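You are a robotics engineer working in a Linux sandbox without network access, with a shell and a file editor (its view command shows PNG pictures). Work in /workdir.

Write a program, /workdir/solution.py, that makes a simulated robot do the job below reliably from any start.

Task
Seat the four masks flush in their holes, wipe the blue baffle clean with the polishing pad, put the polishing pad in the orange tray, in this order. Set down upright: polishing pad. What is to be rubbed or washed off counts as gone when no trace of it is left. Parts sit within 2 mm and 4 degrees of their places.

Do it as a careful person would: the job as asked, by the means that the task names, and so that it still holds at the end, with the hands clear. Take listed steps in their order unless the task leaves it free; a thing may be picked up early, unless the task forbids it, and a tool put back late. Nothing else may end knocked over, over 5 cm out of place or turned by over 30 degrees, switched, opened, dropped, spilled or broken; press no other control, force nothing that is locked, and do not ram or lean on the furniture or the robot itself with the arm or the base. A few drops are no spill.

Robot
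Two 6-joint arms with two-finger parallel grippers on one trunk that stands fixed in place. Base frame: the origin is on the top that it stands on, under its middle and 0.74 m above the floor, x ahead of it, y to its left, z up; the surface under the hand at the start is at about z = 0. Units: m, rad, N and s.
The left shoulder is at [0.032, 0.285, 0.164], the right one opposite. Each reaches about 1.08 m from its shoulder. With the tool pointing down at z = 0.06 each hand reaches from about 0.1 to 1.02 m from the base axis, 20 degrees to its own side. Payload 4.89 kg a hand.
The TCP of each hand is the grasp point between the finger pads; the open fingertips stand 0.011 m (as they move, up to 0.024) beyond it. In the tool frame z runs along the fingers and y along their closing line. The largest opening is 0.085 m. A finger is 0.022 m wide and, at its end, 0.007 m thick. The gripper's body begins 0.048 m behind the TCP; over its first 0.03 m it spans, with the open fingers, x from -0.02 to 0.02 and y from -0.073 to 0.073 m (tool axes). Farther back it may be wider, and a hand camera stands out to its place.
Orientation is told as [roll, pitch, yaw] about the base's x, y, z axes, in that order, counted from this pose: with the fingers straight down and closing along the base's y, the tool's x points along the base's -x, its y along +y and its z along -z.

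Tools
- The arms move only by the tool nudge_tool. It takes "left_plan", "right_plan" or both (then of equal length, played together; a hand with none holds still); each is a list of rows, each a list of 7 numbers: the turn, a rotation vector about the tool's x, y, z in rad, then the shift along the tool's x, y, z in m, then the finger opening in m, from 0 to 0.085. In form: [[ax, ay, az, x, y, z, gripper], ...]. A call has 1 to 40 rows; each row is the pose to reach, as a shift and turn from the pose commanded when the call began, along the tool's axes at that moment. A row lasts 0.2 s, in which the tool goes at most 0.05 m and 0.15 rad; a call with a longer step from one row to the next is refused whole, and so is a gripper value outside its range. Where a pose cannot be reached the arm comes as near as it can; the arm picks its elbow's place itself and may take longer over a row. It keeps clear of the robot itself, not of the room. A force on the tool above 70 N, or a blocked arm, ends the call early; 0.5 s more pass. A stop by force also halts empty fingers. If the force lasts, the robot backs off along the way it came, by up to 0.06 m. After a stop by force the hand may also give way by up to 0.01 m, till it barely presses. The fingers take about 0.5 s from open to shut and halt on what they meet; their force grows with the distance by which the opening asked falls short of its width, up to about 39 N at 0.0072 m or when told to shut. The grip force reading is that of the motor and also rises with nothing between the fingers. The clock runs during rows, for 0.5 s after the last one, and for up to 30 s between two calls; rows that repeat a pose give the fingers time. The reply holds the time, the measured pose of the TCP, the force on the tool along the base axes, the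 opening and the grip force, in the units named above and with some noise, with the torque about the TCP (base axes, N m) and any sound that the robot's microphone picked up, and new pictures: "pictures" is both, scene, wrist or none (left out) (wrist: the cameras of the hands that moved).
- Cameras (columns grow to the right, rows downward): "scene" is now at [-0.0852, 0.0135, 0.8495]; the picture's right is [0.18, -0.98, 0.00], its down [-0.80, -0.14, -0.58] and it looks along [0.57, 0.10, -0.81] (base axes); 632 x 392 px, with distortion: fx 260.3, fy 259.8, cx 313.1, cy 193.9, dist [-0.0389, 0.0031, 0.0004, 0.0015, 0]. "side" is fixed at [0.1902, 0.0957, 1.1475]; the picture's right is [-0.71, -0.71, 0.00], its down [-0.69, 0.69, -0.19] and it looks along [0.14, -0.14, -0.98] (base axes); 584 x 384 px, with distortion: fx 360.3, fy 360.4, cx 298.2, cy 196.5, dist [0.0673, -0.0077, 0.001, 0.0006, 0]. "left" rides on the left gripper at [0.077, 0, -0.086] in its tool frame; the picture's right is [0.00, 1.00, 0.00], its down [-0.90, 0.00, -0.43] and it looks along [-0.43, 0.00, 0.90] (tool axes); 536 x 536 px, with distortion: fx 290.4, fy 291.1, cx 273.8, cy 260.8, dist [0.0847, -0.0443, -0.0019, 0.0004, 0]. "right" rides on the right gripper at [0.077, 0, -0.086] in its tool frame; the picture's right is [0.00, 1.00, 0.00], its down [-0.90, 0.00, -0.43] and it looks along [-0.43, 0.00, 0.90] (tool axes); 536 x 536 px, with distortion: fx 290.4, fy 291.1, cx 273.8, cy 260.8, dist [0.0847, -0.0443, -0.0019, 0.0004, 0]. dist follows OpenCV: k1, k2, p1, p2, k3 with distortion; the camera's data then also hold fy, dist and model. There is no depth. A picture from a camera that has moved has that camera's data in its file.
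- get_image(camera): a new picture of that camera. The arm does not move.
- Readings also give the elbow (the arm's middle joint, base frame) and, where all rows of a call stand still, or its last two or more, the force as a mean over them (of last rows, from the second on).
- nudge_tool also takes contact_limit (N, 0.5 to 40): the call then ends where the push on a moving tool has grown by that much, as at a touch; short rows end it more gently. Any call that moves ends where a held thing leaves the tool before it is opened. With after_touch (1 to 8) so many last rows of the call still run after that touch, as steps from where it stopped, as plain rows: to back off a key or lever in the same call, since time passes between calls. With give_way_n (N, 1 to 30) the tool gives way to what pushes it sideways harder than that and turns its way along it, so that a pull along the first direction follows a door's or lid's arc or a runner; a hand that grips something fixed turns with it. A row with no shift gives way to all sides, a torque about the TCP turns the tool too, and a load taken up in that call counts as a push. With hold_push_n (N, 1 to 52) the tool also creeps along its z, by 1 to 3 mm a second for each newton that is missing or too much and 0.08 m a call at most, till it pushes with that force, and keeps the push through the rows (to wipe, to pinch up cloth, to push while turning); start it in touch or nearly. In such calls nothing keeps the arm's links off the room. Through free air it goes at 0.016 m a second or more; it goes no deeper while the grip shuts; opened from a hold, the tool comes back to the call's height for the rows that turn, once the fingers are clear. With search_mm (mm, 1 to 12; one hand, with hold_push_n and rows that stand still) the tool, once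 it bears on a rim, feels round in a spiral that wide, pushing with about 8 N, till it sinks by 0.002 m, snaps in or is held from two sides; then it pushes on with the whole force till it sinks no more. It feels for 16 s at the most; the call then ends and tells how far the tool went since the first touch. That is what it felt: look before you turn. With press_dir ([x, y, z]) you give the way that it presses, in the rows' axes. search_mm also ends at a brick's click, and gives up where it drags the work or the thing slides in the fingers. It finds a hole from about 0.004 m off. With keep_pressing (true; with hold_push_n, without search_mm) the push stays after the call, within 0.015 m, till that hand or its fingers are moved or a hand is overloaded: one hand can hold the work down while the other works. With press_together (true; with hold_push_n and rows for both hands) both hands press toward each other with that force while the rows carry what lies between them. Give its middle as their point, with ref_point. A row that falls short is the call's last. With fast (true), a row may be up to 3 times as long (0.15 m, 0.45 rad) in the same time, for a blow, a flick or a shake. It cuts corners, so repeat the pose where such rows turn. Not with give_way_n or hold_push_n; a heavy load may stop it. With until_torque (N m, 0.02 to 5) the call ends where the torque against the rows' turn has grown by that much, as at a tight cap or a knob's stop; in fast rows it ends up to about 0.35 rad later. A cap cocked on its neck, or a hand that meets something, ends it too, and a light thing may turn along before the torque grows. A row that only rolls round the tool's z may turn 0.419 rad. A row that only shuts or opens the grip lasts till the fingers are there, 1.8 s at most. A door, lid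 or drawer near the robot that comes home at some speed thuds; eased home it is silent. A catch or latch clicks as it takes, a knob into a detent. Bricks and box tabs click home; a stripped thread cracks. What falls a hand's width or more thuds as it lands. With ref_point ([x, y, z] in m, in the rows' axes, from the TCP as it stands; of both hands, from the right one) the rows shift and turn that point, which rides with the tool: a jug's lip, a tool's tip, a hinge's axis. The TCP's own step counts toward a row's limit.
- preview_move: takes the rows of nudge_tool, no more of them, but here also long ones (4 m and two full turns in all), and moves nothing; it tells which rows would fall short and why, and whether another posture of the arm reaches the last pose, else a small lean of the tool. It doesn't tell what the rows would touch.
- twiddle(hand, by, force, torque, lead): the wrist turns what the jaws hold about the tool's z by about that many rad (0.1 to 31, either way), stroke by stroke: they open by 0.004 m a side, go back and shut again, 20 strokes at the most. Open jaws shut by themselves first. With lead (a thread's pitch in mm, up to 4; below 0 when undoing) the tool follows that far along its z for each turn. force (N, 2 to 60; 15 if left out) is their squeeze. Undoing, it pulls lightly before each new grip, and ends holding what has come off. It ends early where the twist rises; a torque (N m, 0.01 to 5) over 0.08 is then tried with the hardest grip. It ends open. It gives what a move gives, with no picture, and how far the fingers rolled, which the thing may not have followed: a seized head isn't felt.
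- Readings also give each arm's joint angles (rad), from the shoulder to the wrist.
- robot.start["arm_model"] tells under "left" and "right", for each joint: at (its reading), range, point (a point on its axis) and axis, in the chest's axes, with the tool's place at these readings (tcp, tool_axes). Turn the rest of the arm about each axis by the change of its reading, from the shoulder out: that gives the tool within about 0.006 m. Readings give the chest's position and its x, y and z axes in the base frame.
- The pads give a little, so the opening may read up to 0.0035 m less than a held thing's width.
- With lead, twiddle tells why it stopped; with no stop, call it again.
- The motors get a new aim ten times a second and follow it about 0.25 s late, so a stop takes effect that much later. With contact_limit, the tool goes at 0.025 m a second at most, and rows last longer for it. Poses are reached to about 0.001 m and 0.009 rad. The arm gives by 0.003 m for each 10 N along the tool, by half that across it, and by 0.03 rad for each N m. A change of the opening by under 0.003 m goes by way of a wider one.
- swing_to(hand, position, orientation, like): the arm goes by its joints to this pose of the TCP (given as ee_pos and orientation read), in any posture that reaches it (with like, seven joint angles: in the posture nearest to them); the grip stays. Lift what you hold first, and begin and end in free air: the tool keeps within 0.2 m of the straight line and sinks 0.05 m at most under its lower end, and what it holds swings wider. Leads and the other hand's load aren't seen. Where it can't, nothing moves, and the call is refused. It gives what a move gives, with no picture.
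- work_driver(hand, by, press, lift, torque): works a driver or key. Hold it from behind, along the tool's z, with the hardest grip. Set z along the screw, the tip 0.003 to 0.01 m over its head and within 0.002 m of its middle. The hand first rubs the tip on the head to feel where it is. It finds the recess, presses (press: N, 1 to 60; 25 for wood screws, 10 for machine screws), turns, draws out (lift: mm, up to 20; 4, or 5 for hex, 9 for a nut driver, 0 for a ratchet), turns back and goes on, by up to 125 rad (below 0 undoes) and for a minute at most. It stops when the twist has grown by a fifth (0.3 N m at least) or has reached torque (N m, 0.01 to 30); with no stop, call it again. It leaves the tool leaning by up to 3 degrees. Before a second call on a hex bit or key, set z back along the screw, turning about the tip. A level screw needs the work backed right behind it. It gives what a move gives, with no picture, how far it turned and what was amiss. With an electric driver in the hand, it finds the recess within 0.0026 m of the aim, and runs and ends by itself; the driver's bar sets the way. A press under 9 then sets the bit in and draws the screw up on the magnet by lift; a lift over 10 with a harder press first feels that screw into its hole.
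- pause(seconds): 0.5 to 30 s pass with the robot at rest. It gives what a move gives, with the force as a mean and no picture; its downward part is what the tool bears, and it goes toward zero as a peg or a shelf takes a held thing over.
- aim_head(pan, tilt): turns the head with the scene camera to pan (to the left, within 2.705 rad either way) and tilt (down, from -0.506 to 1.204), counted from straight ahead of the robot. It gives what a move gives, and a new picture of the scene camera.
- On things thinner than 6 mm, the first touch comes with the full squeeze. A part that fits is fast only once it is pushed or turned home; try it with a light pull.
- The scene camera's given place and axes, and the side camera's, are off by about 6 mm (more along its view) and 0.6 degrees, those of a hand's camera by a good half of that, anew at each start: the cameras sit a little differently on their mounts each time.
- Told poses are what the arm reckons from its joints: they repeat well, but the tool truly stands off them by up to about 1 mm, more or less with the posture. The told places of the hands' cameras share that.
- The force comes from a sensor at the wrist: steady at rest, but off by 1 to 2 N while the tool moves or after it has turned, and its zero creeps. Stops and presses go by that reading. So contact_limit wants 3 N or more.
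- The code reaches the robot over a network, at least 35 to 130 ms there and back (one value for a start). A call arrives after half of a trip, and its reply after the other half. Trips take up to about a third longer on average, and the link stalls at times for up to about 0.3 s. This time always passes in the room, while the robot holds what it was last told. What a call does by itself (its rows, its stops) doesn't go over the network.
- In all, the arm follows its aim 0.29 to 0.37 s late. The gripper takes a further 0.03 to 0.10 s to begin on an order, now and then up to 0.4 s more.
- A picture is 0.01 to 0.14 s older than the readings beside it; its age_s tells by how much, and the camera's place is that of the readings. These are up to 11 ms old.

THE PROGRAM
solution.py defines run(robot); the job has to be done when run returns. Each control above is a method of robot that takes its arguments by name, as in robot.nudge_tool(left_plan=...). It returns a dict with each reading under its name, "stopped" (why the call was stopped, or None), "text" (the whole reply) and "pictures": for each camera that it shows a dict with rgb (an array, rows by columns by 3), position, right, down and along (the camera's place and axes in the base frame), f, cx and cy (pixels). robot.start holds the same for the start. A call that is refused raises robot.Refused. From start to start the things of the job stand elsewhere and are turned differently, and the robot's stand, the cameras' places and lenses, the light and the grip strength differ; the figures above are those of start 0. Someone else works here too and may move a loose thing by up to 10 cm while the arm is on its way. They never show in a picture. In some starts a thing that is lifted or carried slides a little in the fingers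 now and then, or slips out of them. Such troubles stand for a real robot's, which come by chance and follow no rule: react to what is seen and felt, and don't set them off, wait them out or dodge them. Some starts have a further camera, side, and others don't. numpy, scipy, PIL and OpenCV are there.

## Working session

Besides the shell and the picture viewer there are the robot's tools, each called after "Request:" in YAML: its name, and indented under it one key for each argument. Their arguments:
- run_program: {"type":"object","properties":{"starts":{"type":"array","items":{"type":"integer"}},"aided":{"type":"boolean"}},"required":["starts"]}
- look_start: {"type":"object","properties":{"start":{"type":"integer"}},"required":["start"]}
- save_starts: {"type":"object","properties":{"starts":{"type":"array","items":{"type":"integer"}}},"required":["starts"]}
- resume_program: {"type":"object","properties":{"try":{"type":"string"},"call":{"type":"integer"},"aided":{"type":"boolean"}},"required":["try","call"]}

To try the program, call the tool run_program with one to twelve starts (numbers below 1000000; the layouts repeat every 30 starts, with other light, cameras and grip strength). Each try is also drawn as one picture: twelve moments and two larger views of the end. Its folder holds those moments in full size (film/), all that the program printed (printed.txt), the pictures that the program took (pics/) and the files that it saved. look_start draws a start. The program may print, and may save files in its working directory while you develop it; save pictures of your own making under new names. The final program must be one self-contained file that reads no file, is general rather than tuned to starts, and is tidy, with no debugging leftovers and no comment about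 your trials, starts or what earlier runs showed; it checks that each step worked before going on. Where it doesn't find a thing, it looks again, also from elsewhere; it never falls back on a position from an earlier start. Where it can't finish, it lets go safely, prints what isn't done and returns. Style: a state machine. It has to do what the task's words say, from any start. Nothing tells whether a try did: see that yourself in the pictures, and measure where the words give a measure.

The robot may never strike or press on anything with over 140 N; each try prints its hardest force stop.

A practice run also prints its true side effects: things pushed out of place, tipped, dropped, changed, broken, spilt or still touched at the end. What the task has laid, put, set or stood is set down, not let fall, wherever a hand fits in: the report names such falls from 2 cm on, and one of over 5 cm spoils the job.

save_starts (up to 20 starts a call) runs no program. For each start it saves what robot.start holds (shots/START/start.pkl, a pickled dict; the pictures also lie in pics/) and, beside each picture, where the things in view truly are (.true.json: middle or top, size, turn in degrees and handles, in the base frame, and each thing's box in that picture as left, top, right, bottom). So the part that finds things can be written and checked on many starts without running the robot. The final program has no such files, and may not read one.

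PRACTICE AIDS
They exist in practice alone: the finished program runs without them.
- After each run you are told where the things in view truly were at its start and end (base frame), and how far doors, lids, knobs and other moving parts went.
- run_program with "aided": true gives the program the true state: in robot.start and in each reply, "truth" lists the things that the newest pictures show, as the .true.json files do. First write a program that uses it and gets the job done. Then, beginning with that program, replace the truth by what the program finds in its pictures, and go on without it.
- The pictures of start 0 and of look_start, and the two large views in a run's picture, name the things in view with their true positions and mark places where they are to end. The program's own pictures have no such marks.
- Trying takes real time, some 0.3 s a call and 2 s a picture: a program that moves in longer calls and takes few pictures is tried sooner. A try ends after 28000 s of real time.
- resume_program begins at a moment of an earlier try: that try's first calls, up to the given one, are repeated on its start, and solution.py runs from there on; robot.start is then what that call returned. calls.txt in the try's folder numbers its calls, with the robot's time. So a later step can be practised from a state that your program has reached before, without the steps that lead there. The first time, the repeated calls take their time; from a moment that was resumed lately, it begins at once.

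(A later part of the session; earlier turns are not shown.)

Request:
run_program:
  starts: [38,41,42,43,44,45,46,47]
  aided: true

```text
start 38: the program ran to its end; ended at 435 s after 192 calls; force stops 0; side effects: none; picture: runs/018_start38/film.png
truly, at the start (base frame, m): woofer mask middle [0.184, 0.339, 0.014], turned -85.0 degrees; woofer mask middle [0.353, 0.348, 0.014], turned -102.0 degrees; tweeter mask middle [0.208, -0.25, 0.014], turned -58.0 degrees; port mask middle [0.246, -0.367, 0.013], turned -106.0 degrees; polishing pad middle [0.38, -0.245, 0.03], turned -83.0 degrees; blue baffle middle [0.302, 0.035, 0.014], turned -90.0 degrees; orange tray top [0.365, -0.37, 0.004], turned -90.0 degrees; notebook middle [0.6, -0.435, 0.007], turned -6.0 degrees; leaflet middle [0.578, -0.036, 0.133], turned -89.0 degrees; orange tray middle [0.365, -0.37, 0.009], turned -90.0 degrees
truly, at the end (base frame, m): woofer mask middle [0.329, -0.048, 0.031], turned -84.0 degrees; woofer mask middle [0.33, 0.161, 0.031], turned -102.0 degrees; tweeter mask middle [0.33, 0.057, 0.031], turned -90.0 degrees; port mask middle [0.33, -0.14, 0.03], turned -90.0 degrees; polishing pad middle [0.366, -0.37, 0.034], turned -132.0 degrees; blue baffle middle [0.302, 0.035, 0.014], turned -90.0 degrees; orange tray top [0.365, -0.37, 0.004], turned -90.0 degrees; orange tray middle [0.365, -0.37, 0.009], turned -90.0 degrees; pen pot middle [0.61, 0.535, 0.049], turned -90.0 degrees; notebook middle [0.6, -0.435, 0.007], turned -6.0 degrees
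Done: masks seated, baffle clean, pad upright in the tray.

start 41: the program ran to its end; ended at 676 s after 287 calls; force stops 0; side effects: none; picture: runs/018_start41/film.png
truly, at the start (base frame, m): woofer mask middle [0.241, 0.394, 0.014], turned -118.0 degrees; woofer mask middle [0.483, 0.337, 0.014], turned -96.0 degrees; tweeter mask middle [0.277, -0.255, 0.014], turned -59.0 degrees; port mask middle [0.222, -0.366, 0.013], turned -92.0 degrees; polishing pad middle [0.374, -0.238, 0.03], turned -85.0 degrees; blue baffle middle [0.302, 0.035, 0.014], turned -90.0 degrees; orange tray top [0.365, -0.37, 0.004], turned -90.0 degrees; leaflet middle [0.59, 0.035, 0.133], turned -85.0 degrees; orange tray middle [0.365, -0.37, 0.009], turned -90.0 degrees; notebook middle [0.6, -0.435, 0.007], turned -6.0 degrees
truly, at the end (base frame, m): woofer mask middle [0.331, -0.048, 0.031], turned -118.0 degrees; woofer mask middle [0.33, 0.162, 0.031], turned -95.0 degrees; tweeter mask middle [0.33, 0.057, 0.031], turned -90.0 degrees; port mask middle [0.33, -0.141, 0.03], turned -90.0 degrees; polishing pad middle [0.361, -0.37, 0.034], turned -74.0 degrees; blue baffle middle [0.302, 0.035, 0.014], turned -90.0 degrees; orange tray top [0.365, -0.37, 0.004], turned -90.0 degrees; orange tray middle [0.365, -0.37, 0.009], turned -90.0 degrees; pen pot middle [0.61, 0.535, 0.049], turned -90.0 degrees; notebook middle [0.6, -0.435, 0.007], turned -6.0 degrees
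Done: masks seated, baffle clean, pad upright in the tray.

start 42: the program ran to its end; ended at 430 s after 207 calls; force stops 0; side effects: none; picture: runs/018_start42/film.png
truly, at the start (base frame, m): woofer mask middle [0.244, 0.383, 0.014], turned -116.0 degrees; woofer mask middle [0.435, 0.378, 0.014], turned -59.0 degrees; tweeter mask middle [0.24, -0.255, 0.014], turned -55.0 degrees; port mask middle [0.191, -0.38, 0.013], turned -105.0 degrees; polishing pad middle [0.371, -0.26, 0.03], turned -76.0 degrees; blue baffle middle [0.302, 0.035, 0.014], turned -90.0 degrees; orange tray top [0.365, -0.37, 0.004], turned -90.0 degrees; leaflet middle [0.58, -0.027, 0.133], turned -98.0 degrees; orange tray middle [0.365, -0.37, 0.009], turned -90.0 degrees; notebook middle [0.6, -0.435, 0.007], turned -6.0 degrees
truly, at the end (base frame, m): woofer mask middle [0.33, -0.048, 0.031], turned -116.0 degrees; woofer mask middle [0.33, 0.162, 0.031], turned -58.0 degrees; tweeter mask middle [0.331, 0.057, 0.031], turned -90.0 degrees; port mask middle [0.33, -0.14, 0.03], turned -90.0 degrees; polishing pad middle [0.361, -0.373, 0.034], turned -175.0 degrees; blue baffle middle [0.302, 0.035, 0.014], turned -90.0 degrees; orange tray top [0.367, -0.373, 0.004], turned -89.0 degrees; orange tray middle [0.367, -0.373, 0.009], turned -89.0 degrees; pen pot middle [0.61, 0.535, 0.049], turned -90.0 degrees; notebook middle [0.6, -0.435, 0.007], turned -6.0 degrees
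Done: masks seated, baffle clean, pad upright in the tray.

start 43: the program ran to its end; ended at 531 s after 254 calls; force stops 0; side effects: none; picture: runs/018_start43/film.png
truly, at the start (base frame, m): woofer mask middle [0.243, 0.383, 0.014], turned -108.0 degrees; woofer mask middle [0.447, 0.374, 0.014], turned -128.0 degrees; tweeter mask middle [0.226, -0.256, 0.014], turned -53.0 degrees; port mask middle [0.253, -0.394, 0.013], turned -104.0 degrees; polishing pad middle [0.361, -0.27, 0.03], turned -94.0 degrees; blue baffle middle [0.302, 0.035, 0.014], turned -90.0 degrees; orange tray top [0.365, -0.37, 0.004], turned -90.0 degrees; leaflet middle [0.554, -0.075, 0.133], turned -89.0 degrees; orange tray middle [0.365, -0.37, 0.009], turned -90.0 degrees; notebook middle [0.6, -0.435, 0.007], turned -6.0 degrees
truly, at the end (base frame, m): woofer mask middle [0.329, -0.048, 0.031], turned -106.0 degrees; woofer mask middle [0.33, 0.162, 0.031], turned -129.0 degrees; tweeter mask middle [0.331, 0.057, 0.031], turned -90.0 degrees; port mask middle [0.33, -0.14, 0.03], turned -90.0 degrees; polishing pad middle [0.364, -0.363, 0.034], turned 44.0 degrees; blue baffle middle [0.302, 0.035, 0.014], turned -90.0 degrees; orange tray top [0.365, -0.37, 0.004], turned -90.0 degrees; orange tray middle [0.365, -0.37, 0.009], turned -90.0 degrees; pen pot middle [0.61, 0.535, 0.049], turned -90.0 degrees; notebook middle [0.6, -0.435, 0.007], turned -6.0 degrees; leaflet middle [0.554, -0.075, 0.133], turned -89.0 degrees
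Done: masks seated, baffle clean, pad upright in the tray.

start 44: the program ran to its end; ended at 479 s after 219 calls; force stops 0; side effects: mk tray was pushed out of place; picture: runs/018_start44/film.png
truly, at the start (base frame, m): woofer mask middle [0.236, 0.372, 0.014], turned -77.0 degrees; woofer mask middle [0.425, 0.331, 0.014], turned -101.0 degrees; tweeter mask middle [0.262, -0.252, 0.014], turned -58.0 degrees; port mask middle [0.229, -0.351, 0.013], turned -126.0 degrees; polishing pad middle [0.381, -0.258, 0.03], turned -75.0 degrees; blue baffle middle [0.302, 0.035, 0.014], turned -90.0 degrees; orange tray top [0.365, -0.37, 0.004], turned -90.0 degrees; leaflet middle [0.564, -0.025, 0.133], turned -93.0 degrees; notebook middle [0.6, -0.435, 0.007], turned -6.0 degrees; orange tray middle [0.365, -0.37, 0.009], turned -90.0 degrees; pen pot middle [0.61, 0.535, 0.049], turned -90.0 degrees
truly, at the end (base frame, m): woofer mask middle [0.33, -0.048, 0.031], turned -77.0 degrees; woofer mask middle [0.33, 0.162, 0.031], turned -101.0 degrees; tweeter mask middle [0.33, 0.057, 0.031], turned -90.0 degrees; port mask middle [0.33, -0.14, 0.03], turned -90.0 degrees; polishing pad middle [0.45, -0.453, 0.034], turned -91.0 degrees; blue baffle middle [0.302, 0.035, 0.014], turned -90.0 degrees; orange tray top [0.451, -0.457, 0.004], turned -79.0 degrees; orange tray middle [0.451, -0.457, 0.009], turned -79.0 degrees; pen pot middle [0.61, 0.535, 0.049], turned -90.0 degrees; notebook middle [0.6, -0.435, 0.007], turned -6.0 degrees
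Done: masks seated, baffle clean, pad upright in the tray.

start 45: the program ran to its end; ended at 487 s after 209 calls; force stops 0; side effects: none; picture: runs/018_start45/film.png
truly, at the start (base frame, m): woofer mask middle [0.236, 0.379, 0.014], turned -89.0 degrees; woofer mask middle [0.419, 0.37, 0.014], turned -55.0 degrees; tweeter mask middle [0.23, -0.261, 0.014], turned -67.0 degrees; port mask middle [0.225, -0.347, 0.013], turned -90.0 degrees; polishing pad middle [0.411, -0.253, 0.03], turned -88.0 degrees; blue baffle middle [0.302, 0.035, 0.014], turned -90.0 degrees; orange tray top [0.365, -0.37, 0.004], turned -90.0 degrees; leaflet middle [0.534, 0.058, 0.133], turned -90.0 degrees; notebook middle [0.6, -0.435, 0.007], turned -6.0 degrees; orange tray middle [0.365, -0.37, 0.009], turned -90.0 degrees
truly, at the end (base frame, m): woofer mask middle [0.329, -0.048, 0.031], turned -86.0 degrees; woofer mask middle [0.33, 0.162, 0.031], turned -56.0 degrees; tweeter mask middle [0.33, 0.057, 0.031], turned -90.0 degrees; port mask middle [0.33, -0.14, 0.03], turned -90.0 degrees; polishing pad middle [0.36, -0.37, 0.034], turned -86.0 degrees; blue baffle middle [0.302, 0.035, 0.014], turned -90.0 degrees; orange tray top [0.365, -0.37, 0.004], turned -90.0 degrees; orange tray middle [0.365, -0.37, 0.009], turned -90.0 degrees; pen pot middle [0.61, 0.535, 0.049], turned -90.0 degrees; notebook middle [0.6, -0.435, 0.007], turned -6.0 degrees
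Done: masks seated, baffle clean, pad upright in the tray.

start 46: the program ran to its end; ended at 490 s after 232 calls; force stops 0; side effects: mk tray was pushed out of place; picture: runs/018_start46/film.png
truly, at the start (base frame, m): woofer mask middle [0.261, 0.389, 0.014], turned -97.0 degrees; woofer mask middle [0.428, 0.357, 0.014], turned -124.0 degrees; tweeter mask middle [0.238, -0.258, 0.014], turned -52.0 degrees; port mask middle [0.241, -0.367, 0.013], turned -127.0 degrees; polishing pad middle [0.39, -0.237, 0.03], turned -83.0 degrees; blue baffle middle [0.302, 0.035, 0.014], turned -90.0 degrees; orange tray top [0.365, -0.37, 0.004], turned -90.0 degrees; leaflet middle [0.559, 0.042, 0.133], turned -84.0 degrees; notebook middle [0.6, -0.435, 0.007], turned -6.0 degrees; orange tray middle [0.365, -0.37, 0.009], turned -90.0 degrees
truly, at the end (base frame, m): woofer mask middle [0.331, -0.048, 0.031], turned -100.0 degrees; woofer mask middle [0.33, 0.161, 0.031], turned -120.0 degrees; tweeter mask middle [0.33, 0.057, 0.031], turned -90.0 degrees; port mask middle [0.33, -0.14, 0.03], turned -90.0 degrees; polishing pad middle [0.459, -0.487, 0.034], turned -75.0 degrees; blue baffle middle [0.302, 0.035, 0.014], turned -90.0 degrees; orange tray top [0.461, -0.488, 0.004], turned -96.0 degrees; orange tray middle [0.461, -0.488, 0.009], turned -96.0 degrees; pen pot middle [0.61, 0.535, 0.049], turned -90.0 degrees; notebook middle [0.6, -0.435, 0.007], turned -6.0 degrees
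Done: masks seated, baffle clean, pad upright in the tray.

start 47: the program ran to its end; ended at 492 s after 230 calls; force stops 0; side effects: none; picture: runs/018_start47/film.png
truly, at the start (base frame, m): woofer mask middle [0.254, 0.35, 0.014], turned -99.0 degrees; woofer mask middle [0.499, 0.335, 0.014], turned -73.0 degrees; tweeter mask middle [0.24, -0.255, 0.014], turned -55.0 degrees; port mask middle [0.128, -0.224, 0.013], turned -125.0 degrees; polishing pad middle [0.355, -0.264, 0.03], turned -86.0 degrees; blue baffle middle [0.302, 0.035, 0.014], turned -90.0 degrees; orange tray top [0.365, -0.37, 0.004], turned -90.0 degrees; notebook middle [0.6, -0.435, 0.007], turned -6.0 degrees; leaflet middle [0.579, -0.046, 0.133], turned -82.0 degrees; orange tray middle [0.365, -0.37, 0.009], turned -90.0 degrees; pen pot middle [0.61, 0.535, 0.049], turned -90.0 degrees
truly, at the end (base frame, m): woofer mask middle [0.33, -0.049, 0.031], turned -101.0 degrees; woofer mask middle [0.331, 0.162, 0.031], turned -75.0 degrees; tweeter mask middle [0.33, 0.057, 0.031], turned -90.0 degrees; port mask middle [0.33, -0.139, 0.03], turned -90.0 degrees; polishing pad middle [0.363, -0.37, 0.034], turned -150.0 degrees; blue baffle middle [0.302, 0.035, 0.014], turned -90.0 degrees; orange tray top [0.365, -0.37, 0.004], turned -90.0 degrees; orange tray middle [0.365, -0.37, 0.009], turned -90.0 degrees; pen pot middle [0.61, 0.535, 0.049], turned -90.0 degrees; notebook middle [0.6, -0.435, 0.007], turned -6.0 degrees
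Done: masks seated, baffle clean, pad upright in the tray.
```

```bash
cd /workdir && ls && wc -l src/*.py && python3 odd.py 018 | head -120
```

```text
all.txt
cal0.py
core.py
devlib.py
e1.py
e2.py
e3.py
e4.py
e5.py
ed.py
fix0.npy
kin.py
m1.py
m2.py
mk.sh
mont.py
moves.py
odd.py
pics
rl.py
runs
seatlog.py
shots
solution.py
src
src_v009
src_v010pre
src_v011
src_v017
start0
sweep.py
t1.py
t10.py
t11.py
t12.py
t13.py
t14.py
t15.py
t16.py
t17.py
t2.py
t3.py
t4.py
t5.py
t6.py
t7.py
t8.py
t9.py
tl.py
truth.py
v
vis0.py
  181 src/a_parts.py
  430 src/b_vision.py
  322 src/c_arm.py
  755 src/d_job.py
   38 src/x_drop.py
   17 src/x_misplace.py
   21 src/x_tray.py
   80 src/z_debug.py
 1844 total
== 018_start38
[126s c57 v21] APPROACH left the woofer mask is not where it was seen; looking again
[379s c161 v53] STOW right DROP polis [ 331.3 -320.1 50.9] [-44.3 0.1 -0.4] s1.00
[379s c161 v53] STOW right  held polis [ 346.1 -336.9 34.2] [-44.2 0.2 0.5] s0.85 d [ -0.1 0.3 -17.8] [0.1 0. 0.4] TRUE [0.346, -0.337, 0.048] yaw -42.0 tilt 1
== 018_start41
[201s c88 v30] CARRY right carry: the tweeter mask met something on its way
[267s c109 v35] CARRY right carry: the tweeter mask met something on its way
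[333s c130 v40] CARRY right carry: the tweeter mask met something on its way
[397s c151 v45] CARRY right carry: the tweeter mask met something on its way
[416s c155 v46] PUT_BACK right put_back: the tweeter mask has left the fingers
[596s c241 v72] STOW right DROP polis [ 295.6 -279.3 51. ] [ 0.1 -0. 0.3] s1.00
[596s c241 v72] STOW right stow: the polishing pad has left the fingers
== 018_start42
[353s c160 v53] STOW right DROP polis [ 304.3 -292.3 51.8] [-43.9 0. -1. ] s1.00
[353s c160 v53] STOW right stow: the polishing pad has left the fingers
[417s c200 v66] CHECK_ALL right  CHECK port [ 331. -141.3 21.4] [ 0.4 -3.5 -1.3] s0.82 d [ 0.5 -0.8 -1.4] hi 2.8 TRUE [0.33, -0.14, 0.03] yaw 0.0 tilt 0
== 018_start43
[106s c51 v20] SEAT left the woofer mask bears on the rim; feeling for the hole
[240s c115 v41] GRIP right grip: the fingers did not shut on the port mask
[273s c132 v44] CHECK_GRIP right  held port [ 215.2 -309. 16.7] [138.2 1.1 -1. ] s0.93 d [ 1.1 0.7 -3.3] [-0.2 1.1 -1. ] TRUE [0.215, -0.309, 0.027] yaw -42.0 tilt 0
[285s c134 v45] ALIGN right  held port [ 330.1 -142.2 43.9] [180.7 -3.8 -0. ] s0.84 d [-0.2 -1.2 2.7] [ 0.8 -3.6 -0. ] TRUE [0.33, -0.141, 0.052] yaw 0.0 tilt 2
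[383s c177 v58] STOW right DROP polis [ 317.1 -311.9 52.2] [-0.3 -0. 0.2] s1.00
[383s c177 v58] STOW right stow: the polishing pad has left the fingers
[429s c198 v62] STAND_UP right stand_up: no free way for the right arm
== 018_start44
[365s c154 v50] STOW right DROP polis [ 308.1 -295.8 51.9] [-1.1 -0. -0. ] s1.00
[365s c154 v50] STOW right  held polis [ 320.8 -310.6 32.7] [ 0.2 0. -5.2] s0.39 d [ 1. -0.3 -18.9] [ 0.9 0. -5.3] TRUE [0.32, -0.314, 0.045] yaw 15.0 tilt 10
[365s c154 v50] STOW right  held polis [ 335.3 -334.7 32.7] [-0.9 -0. -2.1] s0.40 d [ -1.1 -0.2 -18.9] [ 0.3 0. -2.1] TRUE [0.336, -0.338, 0.045] yaw 14.0 tilt 10
[365s c154 v50] STOW right  held polis [ 363.6 -368.8 33.4] [ 0.2 -0. -3.9] s0.39 d [ -0.1 -0.2 -18.8] [ 1.1 0. -3.9] TRUE [0.364, -0.373, 0.046] yaw 15.0 tilt 10
[388s c165 v54] STOW right  held polis [ 373.1 -379.9 33.9] [ 0.1 0. -3.7] s0.38 d [ 0.1 -0.3 -18.9] [ 1.1 0. -3.7] TRUE [0.373, -0.384, 0.046] yaw 15.0 tilt 10
[388s c165 v54] STOW right  held polis [ 392.6 -400.6 33.2] [-1.1 -0. -3. ] s0.37 d [ 0.6 0.1 -20.4] [-0.1 0. -3. ] TRUE [0.392, -0.404, 0.047] yaw 15.0 tilt 10
[388s c165 v54] STOW right stow: the polishing pad met something on its way
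[396s c171 v56] PUT_BACK right  held polis [ 388.7 -388.4 51.6] [-0.5 -0. -5.6] s0.38 d [ -3.7 -0.2 -13.8] [ 0.5 0. -5.4] TRUE [0.392, -0.392, 0.059] yaw 15.0 tilt 9
[396s c171 v56] PUT_BACK right  held polis [ 388.7 -360. 46.5] [-1. -0. -7.5] s0.38 d [ -1.7 -0.1 -14.3] [ 0. 0. -7.4] TRUE [0.39, -0.364, 0.054] yaw 15.0 tilt 10
[431s c192 v62] STOW right  held polis [ 420.1 -370.7 51.2] [-8.8 0. 0. ] s0.62 d [0.2 0.2 0.1] [0. 0. 0.] TRUE [0.42, -0.371, 0.065] yaw 5.0 tilt 0
[431s c192 v62] STOW right  held polis [ 429.7 -397.1 52.3] [-10.7 -0.1 0.3] s0.55 d [-0.5 -0.1 1.4] [-0.2 -0.1 0.2] TRUE [0.43, -0.397, 0.065] yaw 4.0 tilt 0
[431s c192 v62] STOW right  held polis [ 440.3 -426. 51.9] [-12.8 0. 0.1] s0.50 d [ 0.5 -0.2 0. ] [-0. 0. 0.] TRUE [0.44, -0.426, 0.066] yaw 1.0 tilt 0
[431s c192 v62] STOW right  held polis [ 449.2 -452.6 53.3] [-15.2 -0. 0.1] s0.49 d [-0.2 -0.1 -0. ] [ 0. -0. -0.] TRUE [0.449, -0.453, 0.067] yaw -1.0 tilt 0
== 018_start45
[111s c47 v18] SEAT left the woofer mask bears on the rim; feeling for the hole
[145s c57 v21] APPROACH left the woofer mask is not where it was seen; looking again
[303s c123 v43] SEAT right the port mask bears on the rim; feeling for the hole
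[405s c163 v54] STOW right DROP polis [ 295.4 -280.6 51.1] [0.8 0. 0.2] s1.00
[405s c163 v54] STOW right stow: the polishing pad has left the fingers
== 018_start46
[136s c64 v22] CHECK_GRIP left  held woofe [428.5 358.8 6.4] [-0.1 -0.1 -0.4] s0.97 d [ -0.6 0.8 -13.9] [-0.3 -0.1 -0.4] TRUE [0.428, 0.358, 0.014] yaw -29.0 tilt 0
[136s c64 v22] CHECK_GRIP left the woofer mask has slid in the fingers
[175s c79 v26] ALIGN left  held woofe [330.4 162.9 35.2] [ 1.1 -0.2 -0.2] s0.96 d [ 0.4 0.1 -5.5] [ 0.5 -0.1 -0.2] TRUE [0.33, 0.162, 0.043] yaw -30.0 tilt 0
[276s c126 v41] ALIGN right  held port [ 327. -140. 40.4] [181.1 0. -2.8] s0.63 d [-3.9 0.1 -1.4] [ 1.5 0. -2.7] TRUE [0.324, -0.141, 0.036] yaw 0.0 tilt 0
[276s c126 v41] ALIGN right align: the port mask met something over its hole
[278s c129 v42] PUT_BACK right  nudge {'contact_limit': 5.944502684592676} w 0.0 port [ 279.6 -264.9 42.3] [160.4 -0.6 -1.6] s1.00 stopped in row 11 (right hand): the held thing left the tool
[278s c129 v42] PUT_BACK right put_back: the port mask has left the fingers
[424s c192 v60] STOW right DROP polis [ 308.3 -293.6 51.3] [ 0. -0. 0.2] s1.00
[424s c192 v60] STOW right  held polis [ 319. -309.1 32.4] [ 0.1 0. -3.4] s0.35 d [ -0.9 -0.2 -19.8] [ 0.5 0. -3.7] TRUE [0.318, -0.313, 0.045] yaw 15.0 tilt 11
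[424s c192 v60] STOW right  held polis [ 336.3 -332. 32.6] [ 0.7 0. -4.1] s0.39 d [ -0.4 -0.2 -19.4] [ 0.7 0. -4. ] TRUE [0.335, -0.336, 0.045] yaw 15.0 tilt 11
[424s c192 v60] STOW right  held polis [ 362.2 -366. 33.1] [ 0. 0. -5.5] s0.38 d [ -0.2 -0.5 -19.1] [ 0.5 0. -5.3] TRUE [0.361, -0.37, 0.045] yaw 15.0 tilt 11
[446s c203 v64] STOW right  held polis [ 372.2 -375.2 33.6] [ 0.2 0. -4.1] s0.41 d [ -0.8 -0.3 -19.3] [ 0.7 0. -4. ] TRUE [0.372, -0.379, 0.046] yaw 15.0 tilt 10
[446s c203 v64] STOW right  held polis [ 394.2 -392.4 34.8] [-0.3 0. -5.9] s0.36 d [ -1.1 -0.5 -18.1] [ 0.2 0. -5.8] TRUE [0.394, -0.396, 0.046] yaw 15.0 tilt 10
[446s c203 v64] STOW right  held polis [ 413.9 -409.4 33.5] [-0.1 0. -1.6] s0.37 d [ -2.5 -0.4 -19.5] [ 0. 0. -1.7] TRUE [0.414, -0.413, 0.046] yaw 15.0 tilt 9
[446s c203 v64] STOW right  held polis [ 441.1 -437.3 33.6] [ 0.2 -0.1 1.1] s0.69 d [ -6.8 -1.2 -18.8] [ 0.3 -0.1 1. ] TRUE [0.44, -0.437, 0.048] yaw 15.0 tilt 2
[456s c211 v68] STOW right  held polis [ 443.2 -444.2 42.8] [ 0.2 -0.1 1. ] s0.69 d [-0.4 -0.2 0. ] [ 0.1 -0. -0. ] TRUE [0.442, -0.444, 0.057] yaw 15.0 tilt 2
[456s c211 v68] STOW right  held polis [ 451.2 -462. 51.2] [ 0.2 -0.1 0.4] s0.61 d [0.2 0.1 0. ] [ 0. -0. -0.] TRUE [0.45, -0.462, 0.066] yaw 15.0 tilt 2
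[456s c211 v68] STOW right  held polis [ 459.4 -487.5 54. ] [ 0.5 -0.1 -1.1] s0.60 d [-0. -0.5 -0.1] [ 0.8 -0. -1.1] TRUE [0.458, -0.487, 0.068] yaw 14.0 tilt 3
[476s c225 v73] CHECK_ALL right  CHECK port [ 331.2 -140.3 21.9] [ 0.5 -2.5 -1.2] s0.86 d [ 0.6 -0.8 -1.8] hi 2.9 TRUE [0.33, -0.14, 0.03] yaw 0.0 tilt 0
== 018_start47
[118s c57 v21] APPROACH left the woofer mask is not where it was seen; looking again
[152s c72 v26] CARRY left carry: the woofer mask met something on its way
[162s c74 v26] PUT_BACK left put_back: the woofer mask has left the fingers
[415s c185 v59] STOW right DROP polis [ 327.5 -323.2 50.7] [-44.9 -0. -0.1] s1.00
[415s c185 v59] STOW right  held polis [ 336.6 -334.1 33.8] [-44.9 0. -0.3] s0.85 d [ 0.1 0.3 -18.1] [-0.1 0. -0.4] TRUE [0.336, -0.334, 0.048] yaw -46.0 tilt 0
[415s c185 v59] STOW right  nudge {'contact_limit': 5.006995939113509} w 0.0 polis [ 356.3 -360. 51.9] [-44.9 0. -0.5] s1.00 stopped in row 3 (right hand): the held thing left the tool
[415s c185 v59] STOW right stow: the polishing pad has left the fingers
```

```bash
cd /workdir && cat src/a_parts.py src/c_arm.py
```

```text
"""Seat four masks in the baffle, wipe the baffle with the pad, put the pad in the tray.

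Everything is found with the hand cameras, whose mounts are first calibrated on the
rims of the baffle's holes. The job is run by the state machine in class Job.

A hand pose is [x, y, z, yaw, lean]: the grip point near the fingertips, the turn about
the vertical, and the lean about the fingers' closing line. A thing's pose is
[x, y, z, yaw, tilt about x, tilt about y], taken at the middle of its plate's top face.
"""
import itertools
from collections import Counter
from dataclasses import dataclass
from enum import Enum, auto
from functools import cached_property, partial

import cv2
import numpy as np
from scipy import ndimage
from scipy.linalg import block_diag
from scipy.optimize import least_squares
from scipy.spatial.distance import cdist
from scipy.spatial.transform import Rotation

UP = np.array([0.0, 0.0, 1.0])

# The robot (m, rad).
UPPER_ARM, FOREARM, WRIST_SIDE, WRIST_LINK, WRIST_TO_TCP = 0.425, 0.392, 0.134, 0.1, 0.242
WIDE_OPEN, EMPTY = 0.085, 0.006            # openings of the fingers
GRIP_AHEAD = 0.012                         # from the TCP to the grip point
TIP_AHEAD = 0.012                          # from the grip point to the nearly shut tips
FINGER_HALF = 0.011
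CAMERA_AT = np.array([0.077, 0.0, -0.086])
GAZE = 0.15                                # lean at which the free part of the view is plumb
LEAN_LIMITS = (-0.55, 1.05)                # within which the gripper stays over its fingertips
OWN_BODY_GAP = 0.036                       # the arm refuses to come nearer to itself

# The bench that the arms have to stay within (m).
BENCH_AHEAD, BENCH_ASIDE = 0.70, 0.62
TALL = 0.28                                # what may stand behind the baffle
SAFE_HEIGHT = 0.33

# Forces (N).
TOUCH, SEAT_PUSH, WIPE_PUSH = 5.0, 12.0, 8.0
TURN_DRIFT = 1.5                           # of the force reading, for each rad that the hand turns


class Trouble(Exception):
    """A step did not go as it should."""


# ---------------------------------------------------------------- shapes

def arc(radius, start, end, corners):
    angles = np.linspace(start, end, corners)
    return radius * np.c_[np.cos(angles), np.sin(angles)]


def doubled(half):
    return np.vstack([half, -half])


def circle(radius):
    return arc(radius, 0, 2 * np.pi, 49)[:-1]


def rectangle(half_x, half_y):
    return doubled(np.array([[half_x, -half_y], [half_x, half_y]]))


def turned(points, yaw):
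    c, s = np.cos(yaw), np.sin(yaw)
    return np.asarray(points) @ np.array([[c, s], [-s, c]])


def wrapped(angle, period):
    return (angle + period / 2) % period - period / 2 if period else 0.0


def apart(a, b):
    return float(np.hypot(a[0] - b[0], a[1] - b[1]))


def at_height(points, z):
    return np.c_[points, np.full(len(points), z)]


def sampled(outline, count):
    """Evenly spaced points on a polygon, and its outward normals there."""
    sides = np.roll(outline, -1, axis=0) - outline
    lengths = np.linalg.norm(sides, axis=1)
    ends = np.cumsum(lengths)
    along = (np.arange(count) + 0.5) * ends[-1] / count
    side = np.searchsorted(ends, along)
    way = sides[side] / lengths[side, None]
    points = outline[side] + way * (along - ends[side] + lengths[side])[:, None]
    return at_height(points, 0.0), at_height(np.c_[way[:, 1], -way[:, 0]], 0.0)


def thing_axes(pose):
    tilt = cv2.Rodrigues(np.array([pose[4], pose[5], 0.0]))[0]
    return tilt @ cv2.Rodrigues(pose[3] * UP)[0]


def placed(points, pose):
    return points @ thing_axes(pose).T + pose[:3]


@dataclass(eq=False)
class Shape:
    """A flat plate with a knob on it; period is the turn after which it looks the same."""
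    name: str
    colour: str
    outline: np.ndarray
    thickness: float
    period: float
    knob: np.ndarray = None
    knob_height: float = 0.0

    @property
    def radius(self):
        return np.linalg.norm(self.outline, axis=1).max()

    @property
    def has_bar(self):
        return len(self.knob) == 4


WOOFER = Shape("woofer mask", "wood", circle(0.058), 0.0065, 0.0, circle(0.009), 0.022)
TWEETER = Shape("tweeter mask", "wood", doubled(arc(0.0361, -1.011, 1.011, 7)), 0.0065, np.pi,
                circle(0.009), 0.022)
PORT = Shape("port mask", "wood", doubled(arc(0.0138, -np.pi / 2, np.pi / 2, 7) + [0.0228, 0]),
             0.0065, np.pi, rectangle(0.016, 0.0063), 0.022)
PAD = Shape("polishing pad", "black", circle(0.0238), 0.0164, 0.0, circle(0.016), 0.0426)
PAD_RINGS = np.array([[0.0238, 0.0], [0.016, 0.034], [0.0128, 0.0426]])    # radius, height
TRAY = Shape("orange tray", "orange", rectangle(0.055, 0.055), 0.018, np.pi / 2)
# What can lie on its side: its tilt and height then, and the colours of its knob and its plate.
FALLEN = {PORT: (1.94, 0.013, ("knob", "plate")), PAD: (1.8, 0.025, ("handle", "wool"))}
RIGHTS_ITSELF = 0.55                       # the tilt from which they drop back on their base
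PATCH = Shape("fallen thing", "", circle(0.024), 0.018, 0.0)
MASKS = (WOOFER, WOOFER, TWEETER, PORT)    # in the leaflet's order
BAFFLE_SIZE = np.array([0.215, 0.42])
BAFFLE_TOP = 0.023                         # nominal; measured before it is relied on
HOLE_PLAY = 0.0014                         # from a mask's outline to the rim of its hole
TRAY_FLOOR = 0.004


@dataclass(eq=False)
class Thing:
    shape: Shape
    pose: np.ndarray
    score: float = 1.0

    @property
    def tilt(self):
        return float(np.hypot(*self.pose[4:]))

    @property
    def fallen(self):
        return self.tilt > 1.2

    def rim(self, count, margin=0.0):
        """Points on its outline, widened by the margin, and the outward normals there."""
        points, normals = sampled(self.shape.outline, count)
        return placed(points + margin * normals, self.pose), normals @ thing_axes(self.pose).T

    def blocks(self):
        """Rounded upright boxes round it: x, y, yaw, half x, half y, rounding, top."""
        x, y, z, yaw = self.pose[:4]
        parts = [(self.shape.outline, z + self.shape.radius * np.sin(self.tilt))]
        if self.shape is TRAY:
            parts.append((self.shape.outline, z + 0.006))
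        else:
            parts.append((self.shape.knob, z + self.shape.knob_height + 0.004))
        found = []
        for outline, top in parts:
            half = outline.max(axis=0)
            rounding = 0.0 if len(outline) == 4 else half.min()
            found.append([x, y, yaw, *(half - rounding), rounding, top])
        return found


# ---------------------------------------------------------------- moving

def hand_axes(pose):
    cy, sy, cl, sl = np.cos(pose[3]), np.sin(pose[3]), np.cos(pose[4]), np.sin(pose[4])
    return np.array([[-cy * cl, -sy, -cy * sl], [-sy * cl, cy, -sy * sl], [sl, 0.0, -cl]])


def shifted(pose, shift):
    return np.r_[pose[:3] + np.asarray(shift), pose[3:]]


def drawn_back(pose, distance):
    return shifted(pose, -distance * hand_axes(pose)[:, 2])


def looking_at(point, distance, yaw=0.0, lean=GAZE):
    """The hand pose from which the camera has the point in the free part of its view."""
    axes = hand_axes([0, 0, 0, yaw, lean])
    camera = np.asarray(point)[:3] - distance * axes @ [-np.sin(GAZE), 0, np.cos(GAZE)]
    return np.r_[camera + axes @ (GRIP_AHEAD * UP - CAMERA_AT), yaw, lean]


def stepped(poses, step, turn=0.11):
    """The poses after the first, with enough between them for steps of that size."""
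    path = []
    for a, b in zip(poses, poses[1:]):
        count = max(np.linalg.norm((b - a)[:3]) / step, np.linalg.norm((b - a)[3:]) / turn, 1)
        path.extend(np.linspace(a, b, int(np.ceil(count)) + 1)[1:])


def balls(start, end, radius, count):
    share = np.arange(count)[:, None] / max(count - 1, 1)
    return np.hstack([start + share * np.subtract(end, start), np.full((count, 1), radius)])


def gap_between(some, others):
    return (cdist(some[:, :3], others[:, :3]) - some[:, 3:] - others[:, 3]).min()


HAND_BALLS = np.vstack([balls([0, 0, -0.17], [0, 0, -0.09], 0.04, 5),
                        balls([0.08, 0, -0.098], [0.04, 0, -0.11], 0.02, 3),
                        balls([-0.04, 0, -0.11], [-0.04, 0, -0.085], 0.02, 2),
                        balls([0, -0.05, -0.06], [0, 0.05, -0.06], 0.02, 6)])


class Grip:
    """How a thing sits in a hand, in the hand's axes."""

    def __init__(self, thing, hand):
        self.shape = thing.shape
        self.offset = (thing.pose[:3] - hand[:3]) @ hand_axes(hand)
        self.turn = hand_axes(hand).T @ thing_axes(thing.pose)
        level = np.arctan2(self.turn[0, 2], -self.turn[2, 2])
        nearest = float(np.clip(level, *LEAN_LIMITS))
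        self.askew = abs(level - nearest)                  # the tilt that no lean takes out
        self.lean = nearest if self.askew < RIGHTS_ITSELF else hand[4]

    def thing_at(self, hand):
        axes = hand_axes(hand)
        ahead, _, normal = (axes @ self.turn).T
        return Thing(self.shape, np.r_[hand[:3] + axes @ self.offset, np.arctan2(ahead[1], ahead[0]),
                                       np.arcsin(np.clip([-normal[1], normal[0]], -1, 1))])

    def level_at(self, spot, yaw):
        """The hand pose of that yaw which holds the thing at the spot, level if it can be."""
        hand = np.array([0, 0, 0, yaw, self.lean])
        return shifted(hand, spot[:3] - hand_axes(hand) @ self.offset)


class Link:
    """The robot, and the readings of its last reply."""

    def __init__(self, robot):
        self.robot = robot
        self.readings = robot.start

    def nudge(self, **arguments):
        self.readings = self.robot.nudge_tool(**arguments)
        return self.readings["stopped"]


class Arm:
    """One arm: its moves, its camera and the room that its links take up."""

    def __init__(self, link, name):
        self.link, self.name = link, name
        start = link.robot.start
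        self.base = np.add(start["chest position"], start["arm_model"][name]["point"][0])
        self.side = np.sign(self.base[1])
        self.home = np.array([0.42, self.base[1], SAFE_HEIGHT, 0.0, 0.0])
        self.camera = Camera()
        self.opening = WIDE_OPEN
        self.yaw = 0.0
        self.holes = None                  # as this arm measures them
        self.grip = None

    def reading(self, name):
        return np.array(self.link.readings[f"{self.name}_{name}"], float)

    @property
    def axes(self):
        return Rotation.from_euler("xyz", self.reading("orientation")).as_matrix() * [-1, 1, -1]

    @property
    def pose(self):
        _, lean, yaw = self.reading("orientation")
        point = self.reading("ee_pos") + GRIP_AHEAD * self.axes[:, 2]
        return np.r_[point, self.yaw + wrapped(yaw - self.yaw, 2 * np.pi), lean]

    def take(self, thing):
        """Notes how the thing now sits in the fingers."""
        self.grip = Grip(thing, self.pose)

    def load(self, pose=None):
        """The held thing, with the hand where it is or at the given pose."""
        return self.grip.thing_at(self.pose if pose is None else pose)

    def rows(self, path):
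        tcp, axes = self.reading("ee_pos"), self.axes
        return [[*Rotation.from_matrix(axes.T @ hand_axes(pose)).as_rotvec().tolist(),
                 *((drawn_back(pose, GRIP_AHEAD)[:3] - tcp) @ axes).tolist(), float(self.opening)]
                for pose in path]

    def follow(self, path, **options):
        """Plays the poses, one a row. Tells whether a touch that was asked for ended it."""
        path = list(path)
        while path:
            swing = np.linalg.norm(np.array(path[:40])[:, 3:] - self.pose[3:], axis=1)
            count = max(int(np.argmax(np.r_[swing, np.inf] > 2.0)), 1)
            stopped = self.link.nudge(**{f"{self.name}_plan": self.rows(path[:count])}, **options)
            self.yaw, path = path[count - 1][3], path[count:]
            if self.grip and (self.reading("width") < EMPTY or "left the tool" in (stopped or "")):
                raise Trouble(f"the {self.grip.shape.name} has left the fingers")
            if stopped and ("contact_limit" in options or "search_mm" in options):
                return True
            if stopped:
                raise Trouble(f"the {self.name} arm was {stopped}")
        return False

    def move(self, pose, step=0.02, rest=0, **options):
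        return self.follow([*stepped([self.pose, pose], step), *[pose] * rest], **options)

    def set_fingers(self, opening):
        self.opening = opening
        if opening:
            self.grip = None
        self.move(self.pose, rest=3)

    def press(self, path, force, **options):
        """Plays the poses while pushing straight down."""
        self.follow(path, hold_push_n=force, press_dir=(-self.axes[2]).tolist(), **options)

    def can_follow(self, path):
        path = path[np.unique(np.linspace(0, len(path) - 1, 40).round().astype(int))]
        reply = self.link.robot.preview_move(**{f"{self.name}_plan": self.rows(path)})
        return "fall short" not in reply["text"]

    def look(self):
        picture = self.link.robot.get_image(camera=self.name)["pictures"][self.name]
        tcp, axes = self.reading("ee_pos"), self.axes
        return View(picture, self.camera, [tcp + part @ axes.T for part in self.blinds()])

    def blinds(self):
        """Convex bodies round the gripper's parts, in the tool's axes."""
        half = float(self.reading("width")) / 2
        tip = 0.0248 - 0.0125 * (half / 0.0425) ** 2.5
        pad = itertools.product((-0.012, 0.012), (half - 0.0005, half + 0.011), (tip - 0.04, tip))
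        link = [(x, y, z) for x in (-0.016, 0.016) for y, z in (
            (half, tip - 0.038), (half + 0.022, tip - 0.04), (0.066 + half / 6, -0.066), (0.004, -0.07))]
        palm = itertools.product((-0.031, 0.031), (-0.04, 0.04), (-0.08, -0.06))
        finger = [np.array(list(pad)), np.array(link)]
        return [*finger, *(part * [1, -1, 1] for part in finger), np.array(list(palm))]

    def hand_balls(self, pose, opening):
        fingers = [balls([0, s * (opening / 2 + 0.002), 0.013], [0, s * (opening / 2 + 0.02), -0.035],
                         0.011, 4) for s in (-1, 1)]
        local = np.vstack([HAND_BALLS, *fingers])
        return np.c_[(local[:, :3] - GRIP_AHEAD * UP) @ hand_axes(pose).T + pose[:3], local[:, 3]]

    def limbs(self, pose):
        """Balls round the shoulder and upper arm, the forearm and the wrist; None out of reach."""
        axes = hand_axes(pose)
        wrist = drawn_back(pose, GRIP_AHEAD + WRIST_TO_TCP)[:3]
        span = apart(wrist, self.base)
        if span < WRIST_SIDE + 0.02:
            return None
        heading = np.arctan2(*(wrist - self.base)[1::-1]) + self.side * np.arcsin(WRIST_SIDE / span)
        ahead = np.array([np.cos(heading), np.sin(heading), 0.0])
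        inward = self.side * np.array([ahead[1], -ahead[0], 0.0])
        link = (ahead @ axes[:, 2]) * UP - axes[2, 2] * ahead
        link /= np.linalg.norm(link)
        knuckle = wrist - WRIST_LINK * link
        cuff = knuckle - WRIST_SIDE * inward
        length = np.linalg.norm(cuff - self.base)
        twisted = abs(pose[3] - heading) > np.pi or link @ axes[:, 0] > 0.96
        if twisted or not 0.125 < length < UPPER_ARM + FOREARM - 0.01:
            return None
        rise = np.arctan2((cuff - self.base)[2], (cuff - self.base) @ ahead) + np.arccos(
            (length ** 2 + UPPER_ARM ** 2 - FOREARM ** 2) / (2 * length * UPPER_ARM))
        elbow = self.base + UPPER_ARM * (np.cos(rise) * ahead + np.sin(rise) * UP)
        body = np.vstack([balls(self.base - 0.14 * UP, self.base, 0.076, 1),
                          balls(self.base - 0.1 * UP, self.base + 0.02 * UP, 0.06, 6),
                          balls(self.base + 0.038 * inward, self.base + 0.158 * inward, 0.06, 7),
                          balls(self.base + 0.138 * inward, elbow + 0.138 * inward, 0.05, 20)])
        forearm = np.vstack([balls(elbow, elbow + 0.14 * inward, 0.065, 3), balls(elbow, cuff, 0.04, 12)])
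        return body, forearm, np.vstack([balls(cuff - 0.02 * inward, knuckle, 0.04, 6),
                                         balls(knuckle - 0.01 * link, wrist + 0.01 * link, 0.04, 5),
                                         balls(wrist - 0.02 * axes[:, 2], wrist + 0.06 * axes[:, 2], 0.04, 4)])

    def has_sight(self, pose, point):
        """Whether the camera would see the point past the arm's own shoulder."""
        eye = pose[:3] + hand_axes(pose) @ (CAMERA_AT - GRIP_AHEAD * UP)
        cone = np.linspace(np.r_[eye, 0.0], np.r_[point[:3], 0.03], 20)[:-3]
        return gap_between(cone, self.limbs(pose)[0]) > 0


class Bench:
    """What stands where, and the ways of a hand between it."""

    def __init__(self):
        self.baffle = None                 # x, y, yaw
        self.loose = []
        self.seated = {}                   # hole's number -> the mask seen seated in it

    def on_baffle(self, point, margin=0.0):
        local = turned(np.asarray(point)[:2] - self.baffle[:2], -self.baffle[2])
        return bool((np.abs(local) < BAFFLE_SIZE / 2 + margin).all())

    def blocks(self, without=None):
        found = [[0, 0, 0, 9, 9, 0, 0]]
        if self.baffle is not None:
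            found.append([*self.baffle, *(BAFFLE_SIZE / 2 + 0.013), 0, BAFFLE_TOP])
        for thing in (*self.loose, *self.seated.values()):
            if thing is not without:
                found.extend(thing.blocks())
        return np.array(found, float)

    @staticmethod
    def headroom(discs, blocks, margin):
        """The least height of level discs (x, y, z, radius) over what stands under them."""
        dx, dy = (discs[:, None, k] - blocks[:, k] for k in (0, 1))
        c, s = np.cos(blocks[:, 2]), np.sin(blocks[:, 2])
        away = np.hypot(np.maximum(np.abs(c * dx + s * dy) - blocks[:, 3], 0),
                        np.maximum(np.abs(c * dy - s * dx) - blocks[:, 4], 0)) - blocks[:, 5]
        return (discs[:, 2:3] - blocks[:, 6])[away < discs[:, 3:] + margin].min()

    def hand_headroom(self, arm, pose, opening, blocks, margin):
        discs = arm.hand_balls(pose, opening)
        discs[:, 2] -= discs[:, 3]
        return self.headroom(discs, blocks, margin)

    def intrusion(self, spheres):
        """How deep balls reach into the wedge behind the baffle, where the leaflet leans."""
        if self.baffle is None:
            return 0.0
        x, y = turned(spheres[:, :2] - self.baffle[:2], -self.baffle[2]).T
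        z, radius = spheres[:, 2], spheres[:, 3]
        face = (x - BAFFLE_SIZE[0] / 2 - 0.015) * 0.88 - z * 0.47
        depth = np.minimum.reduce([face, TALL - z, 0.31 - np.abs(y + self.baffle[1])])
        return max((depth + radius).max(), 0.0)

    def room(self, arm, pose):
        """The arm's gap to itself (below 0 where it can't go), and its reach into the wedge."""
        limbs = arm.limbs(pose)
        if limbs is None:
            return -1.0, 1.0
        body, forearm, wrist = limbs
        hand = arm.hand_balls(pose, 0.04)
        moving = np.vstack([hand, wrist, forearm])
        if (moving[:, 0] + moving[:, 3]).max() > BENCH_AHEAD or (
                np.abs(moving[:, 1]) + moving[:, 3]).max() > BENCH_ASIDE:
            return -1.0, 1.0
        gap = min(gap_between(np.vstack([hand[:len(HAND_BALLS)], wrist]), body),
                  gap_between(hand, forearm))
        return gap, self.intrusion(moving)

    def in_the_open(self, arm, pose, keep_lean):
        """The pose, drawn away from the arm's own base and from what stands behind the baffle."""
        pose = pose.copy()
        span = apart(pose, arm.base)
        pose[:2] = arm.base[:2] + (pose[:2] - arm.base[:2]) * max(0.29 / span, 1)
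        if self.baffle is not None:
            pose[0] = min(pose[0], self.baffle[0] + 0.06)
        if not keep_lean:
            pose[2], pose[4] = max(pose[2], 0.12), 0.0
        return pose

    def route(self, arm, start, goal, keep_lean=False):
        """Corners of a way on which the arm has as much room as at its ends, or None."""
        ends = [self.room(arm, pose) for pose in (start, goal)]
        least_gap = min(OWN_BODY_GAP + 0.012, min(gap for gap, _ in ends) - 0.002)
        deepest = max(depth for _, depth in ends) + 0.002
        leave, arrive = (self.in_the_open(arm, pose, keep_lean) for pose in (start, goal))
        ways = [[], [leave], [arrive], [leave, arrive],
                [np.r_[leave[:3], start[3:]], np.r_[arrive[:3], goal[3:]]],
                [np.r_[leave[:3], start[3:]], leave, arrive, np.r_[arrive[:3], goal[3:]]]]
        options = []
        for rank, between in enumerate(ways):
            corners = [start, *between, goal]
            gaps, depths = np.array([self.room(arm, pose) for pose in stepped(corners, 0.025)]).T
            if gaps.min() >= least_gap and depths.max() <= deepest:
                if not depths.any():
                    return corners
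                options.append((depths.sum() + 0.003 * rank, rank, corners))
        return min(options)[2] if options else None

    def path(self, arm, corners):
        """Rows along the corners, raised wherever the hand or its load has to clear something."""
        path = stepped(corners, 0.015 if arm.grip else 0.03)
        blocks = self.blocks()
        for pose in path[:-1]:
            lack = 0.012 - self.hand_headroom(arm, pose, max(arm.opening, 0.03), blocks, 0.02)
            if arm.grip:
                load = arm.load(pose)
                low = load.pose[2] - load.shape.thickness - load.shape.radius * np.sin(load.tilt)
                disc = np.array([[*load.pose[:2], low, load.shape.radius]])
                lack = max(lack, 0.011 - self.headroom(disc, blocks, 0.02))
            pose[2] += max(lack, 0.0)
        return stepped([corners[0], *path], 0.02 if arm.grip else 0.04, 0.12)
```

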